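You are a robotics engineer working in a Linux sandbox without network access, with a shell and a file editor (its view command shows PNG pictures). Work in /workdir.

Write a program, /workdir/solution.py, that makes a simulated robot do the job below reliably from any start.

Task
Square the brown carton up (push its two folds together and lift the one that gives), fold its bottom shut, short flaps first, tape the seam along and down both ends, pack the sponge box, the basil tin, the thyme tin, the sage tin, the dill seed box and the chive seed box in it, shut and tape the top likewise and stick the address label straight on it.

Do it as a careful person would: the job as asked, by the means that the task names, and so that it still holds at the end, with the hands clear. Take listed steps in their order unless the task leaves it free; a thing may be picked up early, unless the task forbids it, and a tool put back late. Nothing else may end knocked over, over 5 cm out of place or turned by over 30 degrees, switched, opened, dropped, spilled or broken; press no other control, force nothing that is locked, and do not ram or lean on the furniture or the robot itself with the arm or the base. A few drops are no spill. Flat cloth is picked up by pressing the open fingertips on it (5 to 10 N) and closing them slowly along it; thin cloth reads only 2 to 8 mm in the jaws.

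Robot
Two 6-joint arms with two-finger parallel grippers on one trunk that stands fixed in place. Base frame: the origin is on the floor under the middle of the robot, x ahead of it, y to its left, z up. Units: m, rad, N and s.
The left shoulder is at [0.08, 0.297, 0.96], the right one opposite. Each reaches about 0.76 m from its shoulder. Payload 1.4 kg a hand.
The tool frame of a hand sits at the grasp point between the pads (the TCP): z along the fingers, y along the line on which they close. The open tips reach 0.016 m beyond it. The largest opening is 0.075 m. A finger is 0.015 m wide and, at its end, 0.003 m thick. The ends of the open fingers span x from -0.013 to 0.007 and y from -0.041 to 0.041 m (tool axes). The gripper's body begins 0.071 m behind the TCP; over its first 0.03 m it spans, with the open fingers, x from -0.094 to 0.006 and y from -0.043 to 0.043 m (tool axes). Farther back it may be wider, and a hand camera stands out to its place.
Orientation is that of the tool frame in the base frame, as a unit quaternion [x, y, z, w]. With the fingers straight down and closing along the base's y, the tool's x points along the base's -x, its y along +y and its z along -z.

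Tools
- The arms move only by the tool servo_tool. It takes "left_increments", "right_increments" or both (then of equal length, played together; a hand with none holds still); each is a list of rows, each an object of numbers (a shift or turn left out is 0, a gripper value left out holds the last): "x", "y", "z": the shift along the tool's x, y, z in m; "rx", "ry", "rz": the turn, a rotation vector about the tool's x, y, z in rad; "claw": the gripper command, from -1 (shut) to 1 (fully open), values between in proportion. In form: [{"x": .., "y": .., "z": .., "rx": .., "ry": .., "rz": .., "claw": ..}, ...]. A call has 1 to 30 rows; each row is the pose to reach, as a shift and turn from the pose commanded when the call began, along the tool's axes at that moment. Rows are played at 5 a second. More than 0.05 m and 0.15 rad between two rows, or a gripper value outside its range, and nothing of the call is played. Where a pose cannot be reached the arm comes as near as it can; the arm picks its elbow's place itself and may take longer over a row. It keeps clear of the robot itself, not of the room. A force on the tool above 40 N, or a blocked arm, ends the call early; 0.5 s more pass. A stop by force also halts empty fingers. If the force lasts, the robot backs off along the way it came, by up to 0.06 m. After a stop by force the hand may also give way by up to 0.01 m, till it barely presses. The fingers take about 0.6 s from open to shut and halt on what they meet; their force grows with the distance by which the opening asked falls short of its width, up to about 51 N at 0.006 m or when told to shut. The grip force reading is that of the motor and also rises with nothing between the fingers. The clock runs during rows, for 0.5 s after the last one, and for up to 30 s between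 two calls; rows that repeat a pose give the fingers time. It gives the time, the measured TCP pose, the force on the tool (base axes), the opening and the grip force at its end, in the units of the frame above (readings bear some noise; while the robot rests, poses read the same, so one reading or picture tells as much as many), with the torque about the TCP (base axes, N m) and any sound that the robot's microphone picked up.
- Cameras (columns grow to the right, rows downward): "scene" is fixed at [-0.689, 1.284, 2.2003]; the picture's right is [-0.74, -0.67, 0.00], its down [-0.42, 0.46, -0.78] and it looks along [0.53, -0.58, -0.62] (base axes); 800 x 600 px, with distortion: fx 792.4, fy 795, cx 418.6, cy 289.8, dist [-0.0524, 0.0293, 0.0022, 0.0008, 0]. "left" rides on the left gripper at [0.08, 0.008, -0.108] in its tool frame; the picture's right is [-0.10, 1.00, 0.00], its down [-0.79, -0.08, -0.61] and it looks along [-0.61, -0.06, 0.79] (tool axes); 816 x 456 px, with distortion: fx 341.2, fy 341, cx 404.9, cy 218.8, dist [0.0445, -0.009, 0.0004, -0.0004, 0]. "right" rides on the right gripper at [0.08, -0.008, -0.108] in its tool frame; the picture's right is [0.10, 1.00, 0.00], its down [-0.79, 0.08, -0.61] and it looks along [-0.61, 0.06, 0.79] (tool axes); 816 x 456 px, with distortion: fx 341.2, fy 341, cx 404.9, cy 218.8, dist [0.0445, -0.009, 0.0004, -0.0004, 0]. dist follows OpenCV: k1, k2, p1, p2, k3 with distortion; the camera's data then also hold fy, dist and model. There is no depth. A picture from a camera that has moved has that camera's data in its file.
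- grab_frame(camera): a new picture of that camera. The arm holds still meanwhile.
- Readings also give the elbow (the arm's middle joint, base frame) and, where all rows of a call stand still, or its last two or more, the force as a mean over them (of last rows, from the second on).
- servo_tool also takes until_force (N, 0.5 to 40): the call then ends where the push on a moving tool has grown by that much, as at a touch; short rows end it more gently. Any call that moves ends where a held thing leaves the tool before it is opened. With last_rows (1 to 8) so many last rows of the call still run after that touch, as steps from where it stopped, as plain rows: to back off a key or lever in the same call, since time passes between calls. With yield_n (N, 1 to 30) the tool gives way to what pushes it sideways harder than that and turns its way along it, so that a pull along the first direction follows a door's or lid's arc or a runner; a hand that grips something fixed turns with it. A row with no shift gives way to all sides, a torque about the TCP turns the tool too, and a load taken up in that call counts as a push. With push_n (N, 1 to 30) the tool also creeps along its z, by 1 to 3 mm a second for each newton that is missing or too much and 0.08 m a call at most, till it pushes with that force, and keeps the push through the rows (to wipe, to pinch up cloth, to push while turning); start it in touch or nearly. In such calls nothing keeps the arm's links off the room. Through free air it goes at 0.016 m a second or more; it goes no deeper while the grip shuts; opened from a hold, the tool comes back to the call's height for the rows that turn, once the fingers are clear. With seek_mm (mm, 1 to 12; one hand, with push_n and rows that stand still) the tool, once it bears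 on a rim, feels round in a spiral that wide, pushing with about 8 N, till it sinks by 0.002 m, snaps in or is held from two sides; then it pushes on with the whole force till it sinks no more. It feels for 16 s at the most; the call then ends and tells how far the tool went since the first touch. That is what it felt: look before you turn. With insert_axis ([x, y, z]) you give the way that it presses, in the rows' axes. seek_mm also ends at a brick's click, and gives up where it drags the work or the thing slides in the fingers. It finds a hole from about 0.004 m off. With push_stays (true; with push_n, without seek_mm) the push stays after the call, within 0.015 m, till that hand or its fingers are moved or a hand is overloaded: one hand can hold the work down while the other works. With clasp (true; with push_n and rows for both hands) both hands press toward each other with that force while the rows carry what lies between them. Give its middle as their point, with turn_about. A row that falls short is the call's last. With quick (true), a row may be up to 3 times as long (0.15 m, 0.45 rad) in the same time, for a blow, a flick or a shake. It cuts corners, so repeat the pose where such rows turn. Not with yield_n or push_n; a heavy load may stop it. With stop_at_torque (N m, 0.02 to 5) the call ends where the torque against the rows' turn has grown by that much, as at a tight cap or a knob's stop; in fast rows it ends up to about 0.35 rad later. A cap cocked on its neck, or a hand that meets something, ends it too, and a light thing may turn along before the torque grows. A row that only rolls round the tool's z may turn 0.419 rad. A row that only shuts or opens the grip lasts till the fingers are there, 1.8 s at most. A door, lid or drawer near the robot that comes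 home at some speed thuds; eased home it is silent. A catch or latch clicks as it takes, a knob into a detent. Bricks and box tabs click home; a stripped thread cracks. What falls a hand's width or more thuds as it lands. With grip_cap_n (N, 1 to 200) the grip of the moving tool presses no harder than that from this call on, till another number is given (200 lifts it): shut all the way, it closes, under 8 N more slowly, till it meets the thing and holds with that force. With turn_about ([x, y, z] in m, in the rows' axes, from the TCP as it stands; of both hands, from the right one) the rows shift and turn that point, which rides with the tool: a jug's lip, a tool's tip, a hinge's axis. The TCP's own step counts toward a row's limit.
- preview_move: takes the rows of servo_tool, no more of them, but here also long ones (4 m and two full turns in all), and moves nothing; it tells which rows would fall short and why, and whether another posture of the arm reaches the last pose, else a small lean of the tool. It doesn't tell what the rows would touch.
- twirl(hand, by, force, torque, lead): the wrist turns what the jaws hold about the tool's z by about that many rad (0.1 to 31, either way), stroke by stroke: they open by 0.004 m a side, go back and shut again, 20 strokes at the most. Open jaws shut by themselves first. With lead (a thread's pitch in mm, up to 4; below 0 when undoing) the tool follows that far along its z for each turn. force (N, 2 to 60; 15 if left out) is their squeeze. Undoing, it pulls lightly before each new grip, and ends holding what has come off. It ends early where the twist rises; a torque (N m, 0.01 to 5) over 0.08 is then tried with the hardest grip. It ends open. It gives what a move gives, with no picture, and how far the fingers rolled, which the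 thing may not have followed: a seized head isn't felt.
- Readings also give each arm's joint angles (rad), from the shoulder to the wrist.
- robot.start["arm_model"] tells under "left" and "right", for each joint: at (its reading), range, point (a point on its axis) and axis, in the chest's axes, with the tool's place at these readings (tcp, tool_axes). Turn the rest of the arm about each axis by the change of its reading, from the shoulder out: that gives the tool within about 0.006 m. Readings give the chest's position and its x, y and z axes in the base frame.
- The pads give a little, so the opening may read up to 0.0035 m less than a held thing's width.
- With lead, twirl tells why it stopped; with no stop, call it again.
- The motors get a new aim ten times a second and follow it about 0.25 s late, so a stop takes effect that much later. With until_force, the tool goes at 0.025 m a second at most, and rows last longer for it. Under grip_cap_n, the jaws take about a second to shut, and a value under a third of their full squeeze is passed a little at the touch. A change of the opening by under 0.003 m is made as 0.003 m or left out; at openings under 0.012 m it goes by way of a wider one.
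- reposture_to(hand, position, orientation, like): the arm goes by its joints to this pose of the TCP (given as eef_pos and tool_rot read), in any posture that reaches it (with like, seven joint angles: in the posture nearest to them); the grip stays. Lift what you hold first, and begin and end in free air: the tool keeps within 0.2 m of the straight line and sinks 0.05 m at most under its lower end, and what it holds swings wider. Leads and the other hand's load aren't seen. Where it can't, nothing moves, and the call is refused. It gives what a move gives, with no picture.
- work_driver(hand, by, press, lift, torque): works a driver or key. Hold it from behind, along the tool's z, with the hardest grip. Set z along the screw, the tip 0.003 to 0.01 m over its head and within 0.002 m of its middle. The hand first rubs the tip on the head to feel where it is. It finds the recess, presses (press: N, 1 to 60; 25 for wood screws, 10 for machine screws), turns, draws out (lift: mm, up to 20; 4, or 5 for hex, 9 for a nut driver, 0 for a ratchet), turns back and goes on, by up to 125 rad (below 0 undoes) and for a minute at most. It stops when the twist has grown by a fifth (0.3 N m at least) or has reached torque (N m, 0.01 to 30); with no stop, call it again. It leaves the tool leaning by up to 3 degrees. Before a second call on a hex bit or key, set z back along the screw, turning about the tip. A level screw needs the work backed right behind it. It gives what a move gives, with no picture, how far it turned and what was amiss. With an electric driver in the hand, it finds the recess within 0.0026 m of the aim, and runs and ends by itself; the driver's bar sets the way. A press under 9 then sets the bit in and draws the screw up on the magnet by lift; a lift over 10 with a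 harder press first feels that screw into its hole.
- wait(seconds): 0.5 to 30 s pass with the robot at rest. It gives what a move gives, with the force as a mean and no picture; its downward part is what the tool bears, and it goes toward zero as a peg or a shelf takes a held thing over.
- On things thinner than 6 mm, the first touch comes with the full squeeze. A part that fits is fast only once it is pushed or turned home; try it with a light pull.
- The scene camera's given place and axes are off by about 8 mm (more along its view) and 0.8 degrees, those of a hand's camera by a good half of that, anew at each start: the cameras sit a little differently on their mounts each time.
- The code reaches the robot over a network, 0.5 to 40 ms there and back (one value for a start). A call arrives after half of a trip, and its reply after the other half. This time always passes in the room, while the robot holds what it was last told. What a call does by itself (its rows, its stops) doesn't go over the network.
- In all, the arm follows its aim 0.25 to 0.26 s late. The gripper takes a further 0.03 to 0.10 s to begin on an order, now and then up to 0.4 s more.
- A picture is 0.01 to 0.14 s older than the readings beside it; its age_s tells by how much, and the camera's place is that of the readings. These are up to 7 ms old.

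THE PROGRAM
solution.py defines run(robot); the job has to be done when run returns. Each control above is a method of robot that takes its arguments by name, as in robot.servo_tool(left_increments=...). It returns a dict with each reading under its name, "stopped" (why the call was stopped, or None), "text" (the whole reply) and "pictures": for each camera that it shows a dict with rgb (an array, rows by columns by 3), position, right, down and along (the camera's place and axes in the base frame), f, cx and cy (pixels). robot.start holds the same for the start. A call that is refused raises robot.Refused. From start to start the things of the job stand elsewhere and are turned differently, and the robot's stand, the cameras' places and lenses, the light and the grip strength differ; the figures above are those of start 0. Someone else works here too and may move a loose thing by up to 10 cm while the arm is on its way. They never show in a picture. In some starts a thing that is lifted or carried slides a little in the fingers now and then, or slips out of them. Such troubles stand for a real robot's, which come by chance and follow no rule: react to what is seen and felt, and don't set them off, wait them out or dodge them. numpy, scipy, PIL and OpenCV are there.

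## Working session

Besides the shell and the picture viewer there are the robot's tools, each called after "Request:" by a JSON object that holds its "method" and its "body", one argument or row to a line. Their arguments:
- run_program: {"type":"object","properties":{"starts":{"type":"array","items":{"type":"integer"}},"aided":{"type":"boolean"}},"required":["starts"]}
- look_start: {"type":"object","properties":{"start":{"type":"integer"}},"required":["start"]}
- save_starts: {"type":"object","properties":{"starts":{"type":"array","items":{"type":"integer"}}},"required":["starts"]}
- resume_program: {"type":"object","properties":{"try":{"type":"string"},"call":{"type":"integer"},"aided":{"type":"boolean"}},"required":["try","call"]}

Start 0 reads:
clock: 0.0
left_eef_pos: [0.3044, 0.2497, 1.0187]
left_tool_rot: [0.002, 1.0, -0.001, -0.003]
left_contact_force: [-0.8, -0.1, 0.4]
left_wrist_torque: [0.03, 0.01, -0.01]
left_gripper_width: 0.075
left_grasp_force: 0.0
left_joint angles: [0.171, 0.093, 0.0, 1.576, 1.478, 1.567, 0.168]
left_elbow: [0.104, 0.292, 1.2231]
right_eef_pos: [0.2709, -0.0297, 0.9971]
right_tool_rot: [-0.004, 1.0, 0.003, -0.001]
right_contact_force: [-0.6, 0.3, 0.3]
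right_wrist_torque: [0.01, -0.01, 0.01]
right_gripper_width: 0.075
right_grasp_force: 0.1
right_joint angles: [0.813, 0.393, 0.0, 1.286, 1.461, 1.566, 0.806]
right_elbow: [0.1431, -0.212, 1.2038]
chest position: [-0.0001, 0.0002, 0.96]
chest axes: [[1.0, 0.0, 0.0], [0.0, 1.0, 0.0], [0.0, 0.0, 1.0]]
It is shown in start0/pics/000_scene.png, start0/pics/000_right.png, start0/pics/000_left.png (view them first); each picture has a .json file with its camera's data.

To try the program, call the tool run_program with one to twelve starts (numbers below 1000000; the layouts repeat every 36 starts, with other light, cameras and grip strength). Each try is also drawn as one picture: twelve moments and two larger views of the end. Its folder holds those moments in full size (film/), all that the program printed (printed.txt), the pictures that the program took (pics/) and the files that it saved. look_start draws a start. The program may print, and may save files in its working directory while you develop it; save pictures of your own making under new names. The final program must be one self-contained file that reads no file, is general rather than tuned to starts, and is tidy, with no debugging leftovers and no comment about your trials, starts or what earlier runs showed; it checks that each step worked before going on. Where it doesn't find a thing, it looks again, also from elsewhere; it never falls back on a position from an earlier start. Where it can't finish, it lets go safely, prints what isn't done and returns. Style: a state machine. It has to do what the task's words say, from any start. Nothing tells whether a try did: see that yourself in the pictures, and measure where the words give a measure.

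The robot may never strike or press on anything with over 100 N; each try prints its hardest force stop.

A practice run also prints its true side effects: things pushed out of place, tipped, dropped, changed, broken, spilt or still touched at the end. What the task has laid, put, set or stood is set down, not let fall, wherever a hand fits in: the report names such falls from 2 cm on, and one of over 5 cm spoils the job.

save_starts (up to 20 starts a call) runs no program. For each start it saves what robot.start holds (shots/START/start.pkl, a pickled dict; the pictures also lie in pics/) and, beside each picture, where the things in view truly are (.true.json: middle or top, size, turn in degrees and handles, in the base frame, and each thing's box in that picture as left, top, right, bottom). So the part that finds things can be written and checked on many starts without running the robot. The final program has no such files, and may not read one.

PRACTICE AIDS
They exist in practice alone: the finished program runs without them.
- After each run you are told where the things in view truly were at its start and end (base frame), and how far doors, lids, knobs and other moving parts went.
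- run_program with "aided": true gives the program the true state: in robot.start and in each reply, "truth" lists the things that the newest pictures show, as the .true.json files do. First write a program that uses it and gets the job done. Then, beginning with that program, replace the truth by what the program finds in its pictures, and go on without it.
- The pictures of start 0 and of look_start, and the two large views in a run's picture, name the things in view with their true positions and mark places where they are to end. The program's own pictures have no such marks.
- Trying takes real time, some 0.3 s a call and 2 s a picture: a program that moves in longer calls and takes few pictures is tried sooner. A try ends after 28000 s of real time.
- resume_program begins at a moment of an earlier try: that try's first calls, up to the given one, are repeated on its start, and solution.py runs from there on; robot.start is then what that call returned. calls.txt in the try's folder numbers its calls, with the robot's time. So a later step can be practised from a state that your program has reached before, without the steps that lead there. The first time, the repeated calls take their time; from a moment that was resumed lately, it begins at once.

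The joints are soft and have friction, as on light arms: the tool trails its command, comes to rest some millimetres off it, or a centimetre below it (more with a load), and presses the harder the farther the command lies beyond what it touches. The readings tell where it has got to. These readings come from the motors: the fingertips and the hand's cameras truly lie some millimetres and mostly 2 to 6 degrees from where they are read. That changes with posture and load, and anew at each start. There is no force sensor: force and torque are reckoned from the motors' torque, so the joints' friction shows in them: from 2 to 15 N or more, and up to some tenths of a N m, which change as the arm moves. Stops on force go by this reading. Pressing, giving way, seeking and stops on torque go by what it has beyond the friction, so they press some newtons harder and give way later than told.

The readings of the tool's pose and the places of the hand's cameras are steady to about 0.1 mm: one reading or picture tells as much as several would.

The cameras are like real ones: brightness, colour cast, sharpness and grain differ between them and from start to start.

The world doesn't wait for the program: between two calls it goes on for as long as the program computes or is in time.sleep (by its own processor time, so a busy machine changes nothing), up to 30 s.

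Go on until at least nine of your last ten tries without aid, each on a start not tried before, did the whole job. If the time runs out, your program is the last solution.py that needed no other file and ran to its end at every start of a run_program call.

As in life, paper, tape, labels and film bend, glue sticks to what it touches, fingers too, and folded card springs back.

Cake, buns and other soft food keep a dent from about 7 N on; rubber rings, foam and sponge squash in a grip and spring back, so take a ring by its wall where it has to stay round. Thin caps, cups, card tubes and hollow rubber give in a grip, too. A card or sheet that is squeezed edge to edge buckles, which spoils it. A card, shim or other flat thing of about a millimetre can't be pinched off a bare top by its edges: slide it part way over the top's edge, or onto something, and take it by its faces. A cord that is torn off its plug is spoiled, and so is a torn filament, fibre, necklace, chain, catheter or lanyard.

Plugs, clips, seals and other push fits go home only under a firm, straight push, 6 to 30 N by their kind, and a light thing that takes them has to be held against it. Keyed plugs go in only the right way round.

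```bash
cd /workdir; ls -laR . | head -50; nproc; free -g; python3 -c "import sys,cv2,numpy,scipy; print(sys.version,cv2.__version__,numpy.__version__,scipy.__version__)"; cat start0/pics/*.json
```

```text
.:
total 16
drwxr-xr-x  4 agent agent 4096 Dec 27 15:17 .
drwxr-xr-x 22 root  root  4096 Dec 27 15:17 ..
drwxr-xr-x  2 agent agent 4096 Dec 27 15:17 pics
drwxr-xr-x  3 agent agent 4096 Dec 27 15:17 start0

./pics:
total 8
drwxr-xr-x 2 agent agent 4096 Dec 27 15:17 .
drwxr-xr-x 4 agent agent 4096 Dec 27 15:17 ..

./start0:
total 12
drwxr-xr-x 3 agent agent 4096 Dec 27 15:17 .
drwxr-xr-x 4 agent agent 4096 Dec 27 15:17 ..
drwxr-xr-x 2 agent agent 4096 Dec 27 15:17 pics

./start0/pics:
total 1644
drwxr-xr-x 2 agent agent   4096 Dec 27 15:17 .
drwxr-xr-x 3 agent agent   4096 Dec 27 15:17 ..
-rw-r--r-- 1 agent agent    277 Jan  1  1970 000_left.json
-rw-r--r-- 1 agent agent 481222 Jan  1  1970 000_left.png
-rw-r--r-- 1 agent agent    275 Jan  1  1970 000_right.json
-rw-r--r-- 1 agent agent 570817 Jan  1  1970 000_right.png
-rw-r--r-- 1 agent agent    276 Jan  1  1970 000_scene.json
-rw-r--r-- 1 agent agent 603793 Jan  1  1970 000_scene.png
2
               total        used        free      shared  buff/cache   available
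Mem:               3           0           3           0           0           3
Swap:              0           0           0
3.13.15 (main, Aug  5 2026, 12:25:43) [GCC 15.3.0] 4.12.0 2.3.5 1.16.1
{"position": [0.2251, 0.259, 1.1267], "right": [0.1029, 0.9946, -0.0042], "down": [0.7902, -0.0793, 0.6078], "along": [0.6042, -0.0658, -0.7941], "f": 341.2, "cx": 404.9, "cy": 218.8, "fy": 341.0, "dist": [0.0445, -0.009, 0.0004, -0.0004, 0], "model": "radial", "age_s": 0.048}{"position": [0.1919, -0.0385, 1.1051], "right": [-0.1023, 0.9947, 0.005], "down": [0.7874, 0.078, 0.6115], "along": [0.6079, 0.0665, -0.7912], "f": 341.2, "cx": 404.9, "cy": 218.8, "fy": 341.0, "dist": [0.0445, -0.009, 0.0004, -0.0004, 0], "model": "radial", "age_s": 0.045}{"position": [-0.689, 1.284, 2.2003], "right": [-0.7384, -0.6744, 0.0], "down": [-0.4187, 0.4585, -0.7839], "along": [0.5286, -0.5788, -0.6209], "f": 792.4, "cx": 418.6, "cy": 289.8, "fy": 795.0, "dist": [-0.0524, 0.0293, 0.0022, 0.0008, 0], "model": "radial", "age_s": 0.096}
```

View /workdir/start0/pics/000_scene.png

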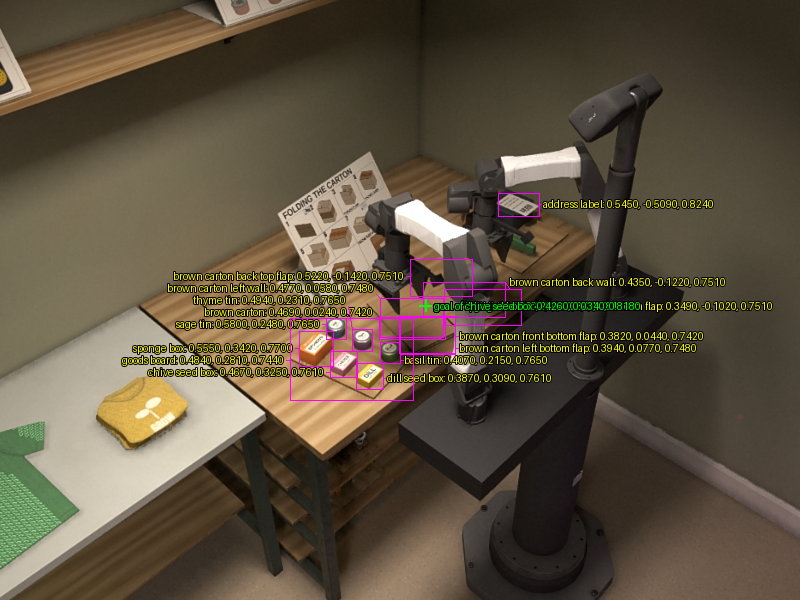

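View /workdir/start0/pics/000_left.png

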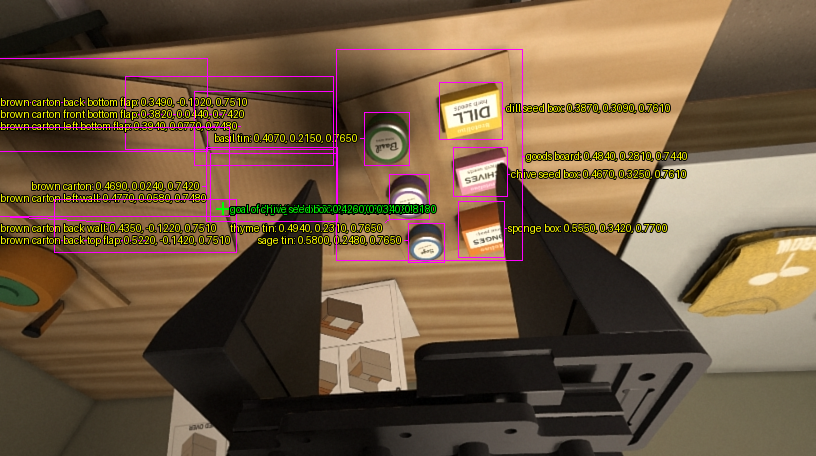

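View /workdir/start0/pics/000_right.png

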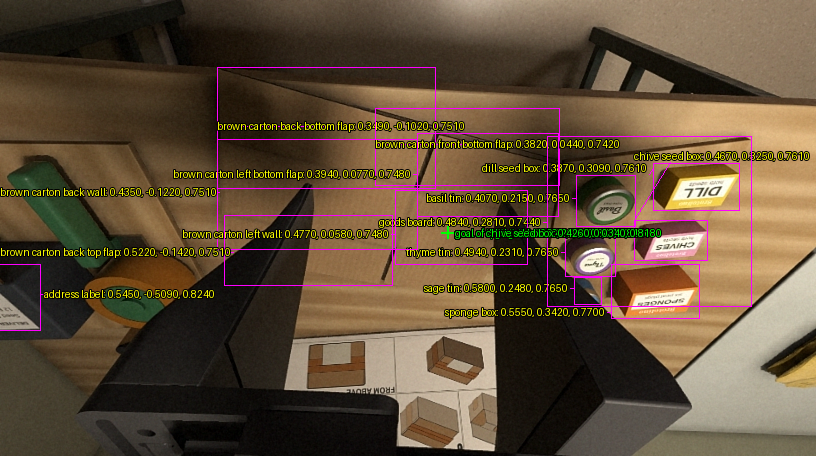

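Request:
{"method": "save_starts", "body": {
  "starts": [0,1,2,3,4,5,6,7,8,9,10,11,12,13,14,15,16,17,18,19]
}}

```text
shots/0: start.pkl, pics/000_scene.true.json, pics/000_right.true.json, pics/000_left.true.json
shots/1: start.pkl, pics/000_scene.true.json, pics/000_right.true.json, pics/000_left.true.json
shots/2: start.pkl, pics/000_scene.true.json, pics/000_right.true.json, pics/000_left.true.json
shots/3: start.pkl, pics/000_scene.true.json, pics/000_right.true.json, pics/000_left.true.json
shots/4: start.pkl, pics/000_scene.true.json, pics/000_right.true.json, pics/000_left.true.json
shots/5: start.pkl, pics/000_scene.true.json, pics/000_right.true.json, pics/000_left.true.json
shots/6: start.pkl, pics/000_scene.true.json, pics/000_right.true.json, pics/000_left.true.json
shots/7: start.pkl, pics/000_scene.true.json, pics/000_right.true.json, pics/000_left.true.json
shots/8: start.pkl, pics/000_scene.true.json, pics/000_right.true.json, pics/000_left.true.json
shots/9: start.pkl, pics/000_scene.true.json, pics/000_right.true.json, pics/000_left.true.json
shots/10: start.pkl, pics/000_scene.true.json, pics/000_right.true.json, pics/000_left.true.json
shots/11: start.pkl, pics/000_scene.true.json, pics/000_right.true.json, pics/000_left.true.json
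shots/12: start.pkl, pics/000_scene.true.json, pics/000_right.true.json, pics/000_left.true.json
shots/13: start.pkl, pics/000_scene.true.json, pics/000_right.true.json, pics/000_left.true.json
shots/14: start.pkl, pics/000_scene.true.json, pics/000_right.true.json, pics/000_left.true.json
shots/15: start.pkl, pics/000_scene.true.json, pics/000_right.true.json, pics/000_left.true.json
shots/16: start.pkl, pics/000_scene.true.json, pics/000_right.true.json, pics/000_left.true.json
shots/17: start.pkl, pics/000_scene.true.json, pics/000_right.true.json, pics/000_left.true.json
shots/18: start.pkl, pics/000_scene.true.json, pics/000_right.true.json, pics/000_left.true.json
shots/19: start.pkl, pics/000_scene.true.json, pics/000_right.true.json, pics/000_left.true.json
```

```bash
cd /workdir; ls shots shots/0 shots/0/*; cat shots/0/pics/*scene*.true.json
```

```text
shots/0/start.pkl

shots:
0
1
10
11
12
13
14
15
16
17
18
19
2
3
4
5
6
7
8
9

shots/0:
pics
start.pkl

shots/0/pics:
000_left.json
000_left.png
000_left.true.json
000_right.json
000_right.png
000_right.true.json
000_scene.json
000_scene.png
000_scene.true.json
{"time_s": 0.0, "things": [{"name": "brown carton", "centre": [0.469, 0.024, 0.742], "size": [0.22, 0.101, 0.004], "yaw": -103.0, "tilt": 0, "foot_top_z": [0.74, 0.743], "box": [379, 317, 445, 339]}, {"name": "sponge box", "centre": [0.555, 0.342, 0.77], "size": [0.08, 0.052, 0.042], "yaw": -76.0, "tilt": 0, "foot_top_z": [0.749, 0.791], "box": [299, 331, 333, 366]}, {"name": "brown carton inside", "top": [0.426, 0.034, 0.818], "size": [0.208, 0.138], "yaw": -103.0}, {"name": "basil tin", "centre": [0.407, 0.215, 0.765], "size": [0.05, 0.05, 0.032], "yaw": -87.0, "tilt": 0, "foot_top_z": [0.749, 0.781], "box": [380, 342, 400, 363]}, {"name": "thyme tin",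 "centre": [0.494, 0.231, 0.765], "size": [0.05, 0.05, 0.032], "yaw": -79.0, "tilt": 0, "foot_top_z": [0.749, 0.781], "box": [352, 329, 372, 351]}, {"name": "sage tin", "centre": [0.58, 0.248, 0.765], "size": [0.05, 0.05, 0.032], "yaw": -71.0, "tilt": 0, "foot_top_z": [0.749, 0.781], "box": [326, 318, 346, 339]}, {"name": "dill seed box", "centre": [0.387, 0.309, 0.761], "size": [0.06, 0.042, 0.024], "yaw": -82.0, "tilt": 0, "foot_top_z": [0.749, 0.773], "box": [356, 363, 383, 389]}, {"name": "chive seed box", "centre": [0.467, 0.325, 0.761], "size": [0.06, 0.042, 0.024], "yaw": -79.0, "tilt": 0, "foot_top_z": [0.749, 0.773], "box": [330, 351, 357, 377]}, {"name": "address label", "centre": [0.545, -0.509, 0.824], "size": [0.076, 0.114, 0.0], "yaw": -87.0, "tilt": 0, "foot_top_z": [0.823, 0.825], "box": [498, 193, 539, 216]}, {"name": "brown carton back bottom flap", "centre": [0.349, -0.102, 0.751], "handles": [[0.312, -0.131, 0.751]], "moves": "turns", "axis": [-0.22, -0.97, 0.0], "pivot": [0.386, -0.111, 0.751], "now": 0.0, "shut_open": [90.0, 0.0], "box": [444, 289, 521, 325]}, {"name": "brown carton front bottom flap", "centre": [0.382, 0.044, 0.742], "handles": [[0.361, 0.085, 0.742]], "moves": "turns", "axis": [0.22, 0.97, 0.0], "pivot": [0.42, 0.035, 0.742], "now": 0.0, "shut_open": [90.0, 0.0], "box": [400, 317, 455, 354]}, {"name": "brown carton left bottom flap", "centre": [0.394, 0.077, 0.748], "handles": [[0.36, 0.06, 0.749]], "moves": "turns", "axis": [-0.22, -0.97, 0.03], "pivot": [0.431, 0.068, 0.748], "now": 0.0, "shut_open": [90.0, 0.0], "box": [399, 316, 455, 353]}, {"name": "brown carton back wall", "centre": [0.435, -0.122, 0.751], "moves": "turns", "axis": [-0.97, 0.22, 0.0], "pivot": [0.411, -0.23, 0.749], "now": 178.0, "shut_open": [90.0, 0.0], "box":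 [423, 282, 505, 317]}, {"name": "goods board", "centre": [0.484, 0.281, 0.744], "size": [0.19, 0.27, 0.009], "yaw": -79.0, "tilt": 0, "foot_top_z": [0.74, 0.749], "box": [290, 318, 413, 400]}, {"name": "brown carton left wall", "centre": [0.477, 0.058, 0.748], "moves": "turns", "axis": [-0.97, 0.22, 0.0], "pivot": [0.46, -0.015, 0.749], "now": 2.0, "shut_open": [90.0, 0.0], "box": [380, 298, 443, 337]}, {"name": "brown carton back top flap", "centre": [0.522, -0.142, 0.751], "handles": [[0.551, -0.149, 0.751]], "moves": "turns", "axis": [0.22, 0.97, 0.0], "pivot": [0.485, -0.134, 0.751], "now": 0.0, "shut_open": [90.0, 0.0], "box": [410, 259, 472, 296]}]}
```

```bash
cd /workdir; python3 -c "
import pickle,pprint
d=pickle.load(open('shots/0/start.pkl','rb'))
for k,v in d.items():
    if k=='pictures':
        for c,p in v.items(): print(c,{a:(b if a!='rgb' else b.shape) for a,b in p.items()})
    else: print(k,':',v)
"; python3 -c "
import json,glob
for s in range(20):
    seen={}
    for f in glob.glob(f'shots/{s}/pics/*.true.json'):
        for t in json.load(open(f))['things']: seen[t['name']]=t
    print('---',s)
    for n,t in seen.items():
        if 'moves' in t: continue
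        print('  ',n,t.get('centre',t.get('top')),t.get('size'),t.get('yaw'))
" | head -150
```

```text
stopped : None
text : clock: 0.0
left_eef_pos: [0.3044, 0.2497, 1.0187]
left_tool_rot: [0.002, 1.0, -0.001, -0.003]
left_contact_force: [-0.8, -0.1, 0.4]
left_wrist_torque: [0.03, 0.01, -0.01]
left_gripper_width: 0.075
left_grasp_force: 0.0
left_joint angles: [0.171, 0.093, 0.0, 1.576, 1.478, 1.567, 0.168]
left_elbow: [0.104, 0.292, 1.2231]
right_eef_pos: [0.2709, -0.0297, 0.9971]
right_tool_rot: [-0.004, 1.0, 0.003, -0.001]
right_contact_force: [-0.6, 0.3, 0.3]
right_wrist_torque: [0.01, -0.01, 0.01]
right_gripper_width: 0.075
right_grasp_force: 0.1
right_joint angles: [0.813, 0.393, 0.0, 1.286, 1.461, 1.566, 0.806]
right_elbow: [0.1431, -0.212, 1.2038]
chest position: [-0.0001, 0.0002, 0.96]
chest axes: [[1.0, 0.0, 0.0], [0.0, 1.0, 0.0], [0.0, 0.0, 1.0]]
clock : 0.0
left_eef_pos : [0.3044, 0.2497, 1.0187]
left_tool_rot : [0.002, 1.0, -0.001, -0.003]
left_contact_force : [-0.8, -0.1, 0.4]
left_wrist_torque : [0.03, 0.01, -0.01]
left_gripper_width : 0.075
left_grasp_force : 0.0
left_joint angles : [0.171, 0.093, 0.0, 1.576, 1.478, 1.567, 0.168]
left_elbow : [0.104, 0.292, 1.2231]
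right_eef_pos : [0.2709, -0.0297, 0.9971]
right_tool_rot : [-0.004, 1.0, 0.003, -0.001]
right_contact_force : [-0.6, 0.3, 0.3]
right_wrist_torque : [0.01, -0.01, 0.01]
right_gripper_width : 0.075
right_grasp_force : 0.1
right_joint angles : [0.813, 0.393, 0.0, 1.286, 1.461, 1.566, 0.806]
right_elbow : [0.1431, -0.212, 1.2038]
chest position : [-0.0001, 0.0002, 0.96]
chest axes : [[1.0, 0.0, 0.0], [0.0, 1.0, 0.0], [0.0, 0.0, 1.0]]
scene {'position': array([-0.689 ,  1.284 ,  2.2003]), 'right': array([-0.7384, -0.6744,  0.    ]), 'down': array([-0.4187,  0.4585, -0.7839]), 'along': array([ 0.5286, -0.5788, -0.6209]), 'f': 792.4, 'cx': 418.6, 'cy': 289.8, 'fy': 795.0, 'dist': array([-0.0524,  0.0293,  0.0022,  0.0008,  0.    ]), 'model': 'radial', 'age_s': 0.096, 'rgb': (600, 800, 3)}
right {'position': array([ 0.1919, -0.0385,  1.1051]), 'right': array([-0.1023,  0.9947,  0.005 ]), 'down': array([0.7874, 0.078 , 0.6115]), 'along': array([ 0.6079,  0.0665, -0.7912]), 'f': 341.2, 'cx': 404.9, 'cy': 218.8, 'fy': 341.0, 'dist': array([ 0.0445, -0.009 ,  0.0004, -0.0004,  0.    ]), 'model': 'radial', 'age_s': 0.045, 'rgb': (456, 816, 3)}
left {'position': array([0.2251, 0.259 , 1.1267]), 'right': array([ 0.1029,  0.9946, -0.0042]), 'down': array([ 0.7902, -0.0793,  0.6078]), 'along': array([ 0.6042, -0.0658, -0.7941]), 'f': 341.2, 'cx': 404.9, 'cy': 218.8, 'fy': 341.0, 'dist': array([ 0.0445, -0.009 ,  0.0004, -0.0004,  0.    ]), 'model': 'radial', 'age_s': 0.048, 'rgb': (456, 816, 3)}
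arm_model : {'left': {'at': [0.17087, 0.0925, 0.0, 1.57533, 1.47899, 1.56731, 0.16685], 'range': [[-2.58309, 3.01942], [-1.53589, 2.05949], [0.0, 0.0], [0.03491, 3.05433], [-1.53589, 1.53589], [0.03491, 3.10669], [-2.05949, 2.05949]], 'point': [[0.06, 0.3, -0.0409], [0.0797, 0.2966, 0.0], [0.0797, 0.2966, 0.0], [0.1037, 0.2924, 0.2629], [0.3498, 0.25, 0.2988], [0.3883, 0.2434, 0.2246], [0.3492, 0.25, 0.1895]], 'axis': [[0.0, 0.0, -1.0], [0.17, 0.9855, 0.0], [0.0, 0.0, 0.0], [0.17, 0.9855, 0.0], [0.17, 0.9855, 0.0], [0.9854, -0.17, -0.0054], [0.0059, 0.0026, 1.0]], 'slides': [False, False, False, False, False, False, False], 'tcp': [0.3044, 0.2498, 0.0588], 'tool_axes': [[-1.0, 0.004, 0.0059], [0.004, 1.0, -0.0026], [-0.0059, -0.0026, -1.0]]}, 'right': {'at': [0.81263, 0.39218, 0.0, 1.28561, 1.46067, 1.56573, 0.80634], 'range': [[-2.58309, 3.01942], [-1.53589, 2.05949], [0.0, 0.0], [0.03491, 3.05433], [-1.53589, 1.53589], [0.03491, 3.10669], [-2.05949, 2.05949]], 'point': [[0.06, -0.3, -0.0409], [0.0737, -0.2855, 0.0], [0.0737, -0.2855, 0.0], [0.1431, -0.2122, 0.244], [0.315, -0.0307, 0.2775], [0.3424, -0.0019, 0.2036], [0.3152, -0.0303, 0.1682]], 'axis': [[0.0, 0.0, 1.0], [-0.726, 0.6877, 0.0], [0.0, 0.0, 0.0], [-0.726, 0.6877, 0.0], [-0.726, 0.6877, 0.0], [-0.6877, -0.726, -0.0032], [-0.0015, 0.0058, -1.0]], 'slides': [False, False, False, False, False, False, False], 'tcp': [0.271, -0.0298, 0.0372], 'tool_axes': [[-1.0, -0.0062, 0.0015], [-0.0062, 1.0, 0.0058], [-0.0015, 0.0058, -1.0]]}}
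--- 0
   brown carton [0.469, 0.024, 0.742] [0.22, 0.101, 0.004] -103.0
   sponge box [0.555, 0.342, 0.77] [0.08, 0.052, 0.042] -76.0
   brown carton inside [0.426, 0.034, 0.818] [0.208, 0.138] -103.0
   basil tin [0.407, 0.215, 0.765] [0.05, 0.05, 0.032] -87.0
   thyme tin [0.494, 0.231, 0.765] [0.05, 0.05, 0.032] -79.0
   sage tin [0.58, 0.248, 0.765] [0.05, 0.05, 0.032] -71.0
   dill seed box [0.387, 0.309, 0.761] [0.06, 0.042, 0.024] -82.0
   chive seed box [0.467, 0.325, 0.761] [0.06, 0.042, 0.024] -79.0
   address label [0.545, -0.509, 0.824] [0.076, 0.114, 0.0] -87.0
   goods board [0.484, 0.281, 0.744] [0.19, 0.27, 0.009] -79.0
--- 1
   brown carton [0.417, 0.022, 0.742] [0.22, 0.101, 0.004] -104.0
   sponge box [0.384, 0.276, 0.77] [0.08, 0.052, 0.042] 89.0
   brown carton inside [0.373, 0.032, 0.818] [0.208, 0.138] -104.0
   basil tin [0.56, 0.362, 0.765] [0.05, 0.05, 0.032] 78.0
   thyme tin [0.472, 0.368, 0.765] [0.05, 0.05, 0.032] 86.0
   sage tin [0.384, 0.373, 0.765] [0.05, 0.05, 0.032] 94.0
   dill seed box [0.555, 0.265, 0.761] [0.06, 0.042, 0.024] 83.0
   chive seed box [0.473, 0.27, 0.761] [0.06, 0.042, 0.024] 86.0
--- 2
   brown carton [0.407, 0.046, 0.742] [0.22, 0.101, 0.004] -95.0
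   sponge box [0.321, 0.291, 0.77] [0.08, 0.052, 0.042] 99.0
   brown carton inside [0.362, 0.05, 0.818] [0.208, 0.138] -95.0
   basil tin [0.478, 0.408, 0.765] [0.05, 0.05, 0.032] 89.0
   thyme tin [0.391, 0.397, 0.765] [0.05, 0.05, 0.032] 97.0
   sage tin [0.303, 0.387, 0.765] [0.05, 0.05, 0.032] 105.0
   dill seed box [0.492, 0.312, 0.761] [0.06, 0.042, 0.024] 94.0
   chive seed box [0.41, 0.302, 0.761] [0.06, 0.042, 0.024] 97.0
   address label [0.376, -0.447, 0.824] [0.076, 0.114, 0.0] -91.0
   goods board [0.397, 0.348, 0.744] [0.19, 0.27, 0.009] 97.0
--- 3
   brown carton [0.525, 0.048, 0.742] [0.22, 0.101, 0.004] -98.0
   sponge box [0.591, 0.283, 0.77] [0.08, 0.052, 0.042] 180.0
   brown carton inside [0.481, 0.054, 0.818] [0.208, 0.138] -98.0
   basil tin [0.502, 0.458, 0.765] [0.05, 0.05, 0.032] 169.0
   thyme tin [0.498, 0.37, 0.765] [0.05, 0.05, 0.032] 177.0
   sage tin [0.494, 0.282, 0.765] [0.05, 0.05, 0.032] -175.0
   dill seed box [0.599, 0.455, 0.761] [0.06, 0.042, 0.024] 175.0
   chive seed box [0.596, 0.373, 0.761] [0.06, 0.042, 0.024] 177.0
   address label [0.5, -0.455, 0.824] [0.076, 0.114, 0.0] -86.0
--- 4
   brown carton [0.435, 0.112, 0.742] [0.22, 0.101, 0.004] -74.0
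   sponge box [0.45, 0.359, 0.77] [0.08, 0.052, 0.042] 88.0
   brown carton inside [0.392, 0.1, 0.818] [0.208, 0.138] -74.0
   basil tin [0.626, 0.444, 0.765] [0.05, 0.05, 0.032] 78.0
   thyme tin [0.539, 0.45, 0.765] [0.05, 0.05, 0.032] 86.0
   sage tin [0.451, 0.456, 0.765] [0.05, 0.05, 0.032] 94.0
   dill seed box [0.622, 0.347, 0.761] [0.06, 0.042, 0.024] 83.0
   chive seed box [0.54, 0.353, 0.761] [0.06, 0.042, 0.024] 86.0
   address label [0.489, -0.423, 0.824] [0.076, 0.114, 0.0] -78.0
--- 5
   sponge box [0.41, 0.459, 0.77] [0.08, 0.052, 0.042] 69.0
   brown carton inside [0.475, 0.158, 0.818] [0.208, 0.138] -109.0
   basil tin [0.605, 0.482, 0.765] [0.05, 0.05, 0.032] 59.0
   thyme tin [0.524, 0.516, 0.765] [0.05, 0.05, 0.032] 67.0
   sage tin [0.443, 0.551, 0.765] [0.05, 0.05, 0.032] 75.0
   dill seed box [0.569, 0.392, 0.761] [0.06, 0.042, 0.024] 64.0
   chive seed box [0.493, 0.424, 0.761] [0.06, 0.042, 0.024] 67.0
   address label [0.562, -0.358, 0.824] [0.076, 0.114, 0.0] -85.0
--- 6
   brown carton [0.433, 0.125, 0.742] [0.22, 0.101, 0.004] -88.0
   sponge box [0.555, 0.354, 0.77] [0.08, 0.052, 0.042] -162.0
   brown carton inside [0.389, 0.123, 0.818] [0.208, 0.138] -88.0
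   basil tin [0.415, 0.49, 0.765] [0.05, 0.05, 0.032] -172.0
   thyme tin [0.439, 0.406, 0.765] [0.05, 0.05, 0.032] -164.0
   sage tin [0.463, 0.321, 0.765] [0.05, 0.05, 0.032] -156.0
   dill seed box [0.508, 0.519, 0.761] [0.06, 0.042, 0.024] -167.0
   chive seed box [0.53, 0.44, 0.761] [0.06, 0.042, 0.024] -164.0
   address label [0.459, -0.379, 0.824] [0.076, 0.114, 0.0] -87.0
   goods board [0.487, 0.42, 0.744] [0.19, 0.27, 0.009] -164.0
--- 7
   brown carton [0.489, 0.098, 0.742] [0.22, 0.101, 0.004] -106.0
   sponge box [0.512, 0.433, 0.77] [0.08, 0.052, 0.042] -100.0
   brown carton inside [0.446, 0.11, 0.818] [0.208, 0.138] -106.0
   basil tin [0.325, 0.375, 0.765] [0.05, 0.05, 0.032] -110.0
   thyme tin [0.411, 0.356, 0.765] [0.05, 0.05, 0.032] -102.0
   sage tin [0.497, 0.337, 0.765] [0.05, 0.05, 0.032] -95.0
   dill seed box [0.344, 0.47, 0.761] [0.06, 0.042, 0.024] -105.0
   chive seed box [0.424, 0.452, 0.761] [0.06, 0.042, 0.024] -103.0
   address label [0.504, -0.415, 0.824] [0.076, 0.114, 0.0] -91.0
   goods board [0.422, 0.405, 0.744] [0.19, 0.27, 0.009] -102.0
--- 8
   brown carton [0.419, 0.025, 0.742] [0.22, 0.101, 0.004] -106.0
   sponge box [0.544, 0.351, 0.77] [0.08, 0.052, 0.042] -97.0
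   brown carton inside [0.376, 0.037, 0.818] [0.208, 0.138] -106.0
   basil tin [0.36, 0.283, 0.765] [0.05, 0.05, 0.032] -107.0
   thyme tin [0.447, 0.269, 0.765] [0.05, 0.05, 0.032] -99.0
   sage tin [0.534, 0.255, 0.765] [0.05, 0.05, 0.032] -91.0
   dill seed box [0.374, 0.379, 0.761] [0.06, 0.042, 0.024] -102.0
   chive seed box [0.455, 0.366, 0.761] [0.06, 0.042, 0.024] -100.0
   address label [0.493, -0.498, 0.824] [0.076, 0.114, 0.0] -94.0
   goods board [0.455, 0.318, 0.744] [0.19, 0.27, 0.009] -99.0
--- 9
   brown carton [0.512, 0.008, 0.742] [0.22, 0.101, 0.004] -86.0
   sponge box [0.456, 0.397, 0.77] [0.08, 0.052, 0.042] 2.0
   brown carton inside [0.468, 0.005, 0.818] [0.208, 0.138] -86.0
   basil tin [0.551, 0.226, 0.765] [0.05, 0.05, 0.032] -9.0
   thyme tin [0.552, 0.314, 0.765] [0.05, 0.05, 0.032] -1.0
   sage tin [0.553, 0.402, 0.765] [0.05, 0.05, 0.032] 7.0
   dill seed box [0.453, 0.225, 0.761] [0.06, 0.042, 0.024] -3.0
   chive seed box [0.454, 0.307, 0.761] [0.06, 0.042, 0.024] -1.0
   address label [0.577, -0.497, 0.824] [0.076, 0.114, 0.0] -97.0
--- 10
   brown carton [0.453, 0.047, 0.742] [0.22, 0.101, 0.004] -114.0
   sponge box [0.463, 0.453, 0.77] [0.08, 0.052, 0.042] -16.0
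   brown carton inside [0.413, 0.065, 0.818] [0.208, 0.138] -114.0
   basil tin [0.502, 0.261, 0.765] [0.05, 0.05, 0.032] -26.0
   thyme tin [0.53, 0.344, 0.765] [0.05, 0.05, 0.032] -18.0
   sage tin [0.557, 0.428, 0.765] [0.05, 0.05, 0.032] -10.0
   dill seed box [0.409, 0.289, 0.761] [0.06, 0.042, 0.024] -21.0
   chive seed box [0.435, 0.367, 0.761] [0.06, 0.042, 0.024] -18.0
   address label [0.512, -0.472, 0.824] [0.076, 0.114, 0.0] -89.0
--- 11
   brown carton [0.468, 0.061, 0.742] [0.22, 0.101, 0.004] -88.0
   sponge box [0.565, 0.404, 0.77] [0.08, 0.052, 0.042] -90.0
   brown carton inside [0.424, 0.059, 0.818] [0.208, 0.138] -88.0
   basil tin [0.39, 0.315, 0.765] [0.05, 0.05, 0.032] -101.0
   thyme tin [0.478, 0.311, 0.765] [0.05, 0.05, 0.032] -93.0
   sage tin [0.566, 0.307, 0.765] [0.05, 0.05, 0.032] -85.0
   dill seed box [0.393, 0.412, 0.761] [0.06, 0.042, 0.024] -95.0
   chive seed box [0.475, 0.408, 0.761] [0.06, 0.042, 0.024] -93.0
   address label [0.506, -0.429, 0.824] [0.076, 0.114, 0.0] -84.0
   goods board [0.481, 0.361, 0.744] [0.19, 0.27, 0.009] -93.0
--- 12
   brown carton [0.445, 0.09, 0.742] [0.22, 0.101, 0.004] -70.0
   sponge box [0.6, 0.418, 0.77] [0.08, 0.052, 0.042] -86.0
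   brown carton inside [0.404, 0.074, 0.818] [0.208, 0.138] -70.0
   basil tin [0.432, 0.317, 0.765] [0.05, 0.05, 0.032] -96.0
   thyme tin [0.52, 0.319, 0.765] [0.05, 0.05, 0.032] -88.0
   sage tin [0.608, 0.321, 0.765] [0.05, 0.05, 0.032] -81.0
   dill seed box [0.428, 0.414, 0.761] [0.06, 0.042, 0.024] -91.0
   chive seed box [0.51, 0.416, 0.761] [0.06, 0.042, 0.024] -89.0
   address label [0.416, -0.467, 0.824] [0.076, 0.114, 0.0] -103.0
   goods board [0.519, 0.369, 0.744] [0.19, 0.27, 0.009] -88.0
--- 13
   brown carton [0.397, 0.074, 0.742] [0.22, 0.101, 0.004] -80.0
   sponge box [0.458, 0.271, 0.77] [0.08, 0.052, 0.042] 175.0
   brown carton inside [0.353, 0.067, 0.818] [0.208, 0.138] -80.0
   basil tin [0.385, 0.453, 0.765] [0.05, 0.05, 0.032] 164.0
   thyme tin [0.373, 0.366, 0.765] [0.05, 0.05, 0.032] 172.0
   sage tin [0.361, 0.279, 0.765] [0.05, 0.05, 0.032] -180.0
   dill seed box [0.482, 0.442, 0.761] [0.06, 0.042, 0.024] 169.0
   chive seed box [0.471, 0.36, 0.761] [0.06, 0.042, 0.024] 172.0
   address label [0.402, -0.449, 0.824] [0.076, 0.114, 0.0] -90.0
   goods board [0.423, 0.359, 0.744] [0.19, 0.27, 0.009] 172.0
--- 14
   brown carton [0.479, 0.179, 0.742] [0.22, 0.101, 0.004] -94.0
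   sponge box [0.532, 0.522, 0.77] [0.08, 0.052, 0.042] -74.0
   brown carton inside [0.434, 0.182, 0.818] [0.208, 0.138] -94.0
```

```bash
cd /workdir; python3 -c "
import json,glob
for s in range(20):
    seen={}
    for f in glob.glob(f'shots/{s}/pics/*.true.json'):
        for t in json.load(open(f))['things']: seen[t['name']]=t
    print(s,[ (n,t.get('centre',t.get('top')),t.get('yaw')) for n,t in seen.items() if n in ('brown carton inside','address label','goods board') or not any(k in n for k in ['carton',' tin','box'])])
import collections
names=collections.Counter()
for f in glob.glob('shots/*/pics/*.true.json'):
    for t in json.load(open(f))['things']: names[t['name']]+=1
print(names)
"
python3 -c "
from PIL import Image
import numpy as np
ims=[Image.open(f'/workdir/shots/{s}/pics/000_scene.png') for s in range(4)]
W=Image.new('RGB',(1600,1200))
for i,im in enumerate(ims): W.paste(im,((i%2)*800,(i//2)*600))
W.save('/tmp/a.png')
ims=[Image.open(f'/workdir/shots/{s}/pics/000_{c}.png') for s in range(3) for c in ('left','right')]
W=Image.new('RGB',(1632,456*3))
for i,im in enumerate(ims): W.paste(im,((i%2)*816,(i//2)*456))
W.save('/tmp/b.png')
"
```

```text
0 [('brown carton inside', [0.426, 0.034, 0.818], -103.0), ('address label', [0.545, -0.509, 0.824], -87.0), ('goods board', [0.484, 0.281, 0.744], -79.0)]
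1 [('brown carton inside', [0.373, 0.032, 0.818], -104.0)]
2 [('brown carton inside', [0.362, 0.05, 0.818], -95.0), ('address label', [0.376, -0.447, 0.824], -91.0), ('goods board', [0.397, 0.348, 0.744], 97.0)]
3 [('brown carton inside', [0.481, 0.054, 0.818], -98.0), ('address label', [0.5, -0.455, 0.824], -86.0)]
4 [('brown carton inside', [0.392, 0.1, 0.818], -74.0), ('address label', [0.489, -0.423, 0.824], -78.0)]
5 [('brown carton inside', [0.475, 0.158, 0.818], -109.0), ('address label', [0.562, -0.358, 0.824], -85.0)]
6 [('brown carton inside', [0.389, 0.123, 0.818], -88.0), ('address label', [0.459, -0.379, 0.824], -87.0), ('goods board', [0.487, 0.42, 0.744], -164.0)]
7 [('brown carton inside', [0.446, 0.11, 0.818], -106.0), ('address label', [0.504, -0.415, 0.824], -91.0), ('goods board', [0.422, 0.405, 0.744], -102.0)]
8 [('brown carton inside', [0.376, 0.037, 0.818], -106.0), ('address label', [0.493, -0.498, 0.824], -94.0), ('goods board', [0.455, 0.318, 0.744], -99.0)]
9 [('brown carton inside', [0.468, 0.005, 0.818], -86.0), ('address label', [0.577, -0.497, 0.824], -97.0)]
10 [('brown carton inside', [0.413, 0.065, 0.818], -114.0), ('address label', [0.512, -0.472, 0.824], -89.0)]
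11 [('brown carton inside', [0.424, 0.059, 0.818], -88.0), ('address label', [0.506, -0.429, 0.824], -84.0), ('goods board', [0.481, 0.361, 0.744], -93.0)]
12 [('brown carton inside', [0.404, 0.074, 0.818], -70.0), ('address label', [0.416, -0.467, 0.824], -103.0), ('goods board', [0.519, 0.369, 0.744], -88.0)]
13 [('brown carton inside', [0.353, 0.067, 0.818], -80.0), ('address label', [0.402, -0.449, 0.824], -90.0), ('goods board', [0.423, 0.359, 0.744], 172.0)]
14 [('brown carton inside', [0.434, 0.182, 0.818], -94.0), ('address label', [0.487, -0.371, 0.824], -83.0)]
15 [('brown carton inside', [0.439, -0.052, 0.818], -76.0), ('address label', [0.493, -0.53, 0.824], -90.0)]
16 [('brown carton inside', [0.401, 0.095, 0.818], -71.0), ('address label', [0.505, -0.407, 0.824], -100.0)]
17 [('brown carton inside', [0.448, 0.081, 0.818], -114.0), ('address label', [0.452, -0.448, 0.824], -84.0), ('goods board', [0.438, 0.351, 0.744], 116.0)]
18 [('brown carton inside', [0.329, -0.01, 0.818], -89.0), ('address label', [0.407, -0.489, 0.824], -81.0)]
19 [('brown carton inside', [0.399, -0.001, 0.818], -94.0), ('address label', [0.386, -0.524, 0.824], -99.0), ('goods board', [0.431, 0.321, 0.744], 96.0)]
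Counter({'sponge box': 60, 'brown carton inside': 60, 'basil tin': 60, 'thyme tin': 60, 'sage tin': 60, 'dill seed box': 60, 'chive seed box': 60, 'brown carton back bottom flap': 60, 'brown carton front bottom flap': 60, 'brown carton left bottom flap': 60, 'brown carton back wall': 60, 'brown carton left wall': 60, 'address label': 57, 'brown carton': 54, 'brown carton back top flap': 33, 'goods board': 30, 'brown carton left top flap': 27, 'brown carton right bottom flap': 21, 'brown carton front top flap': 18})
```

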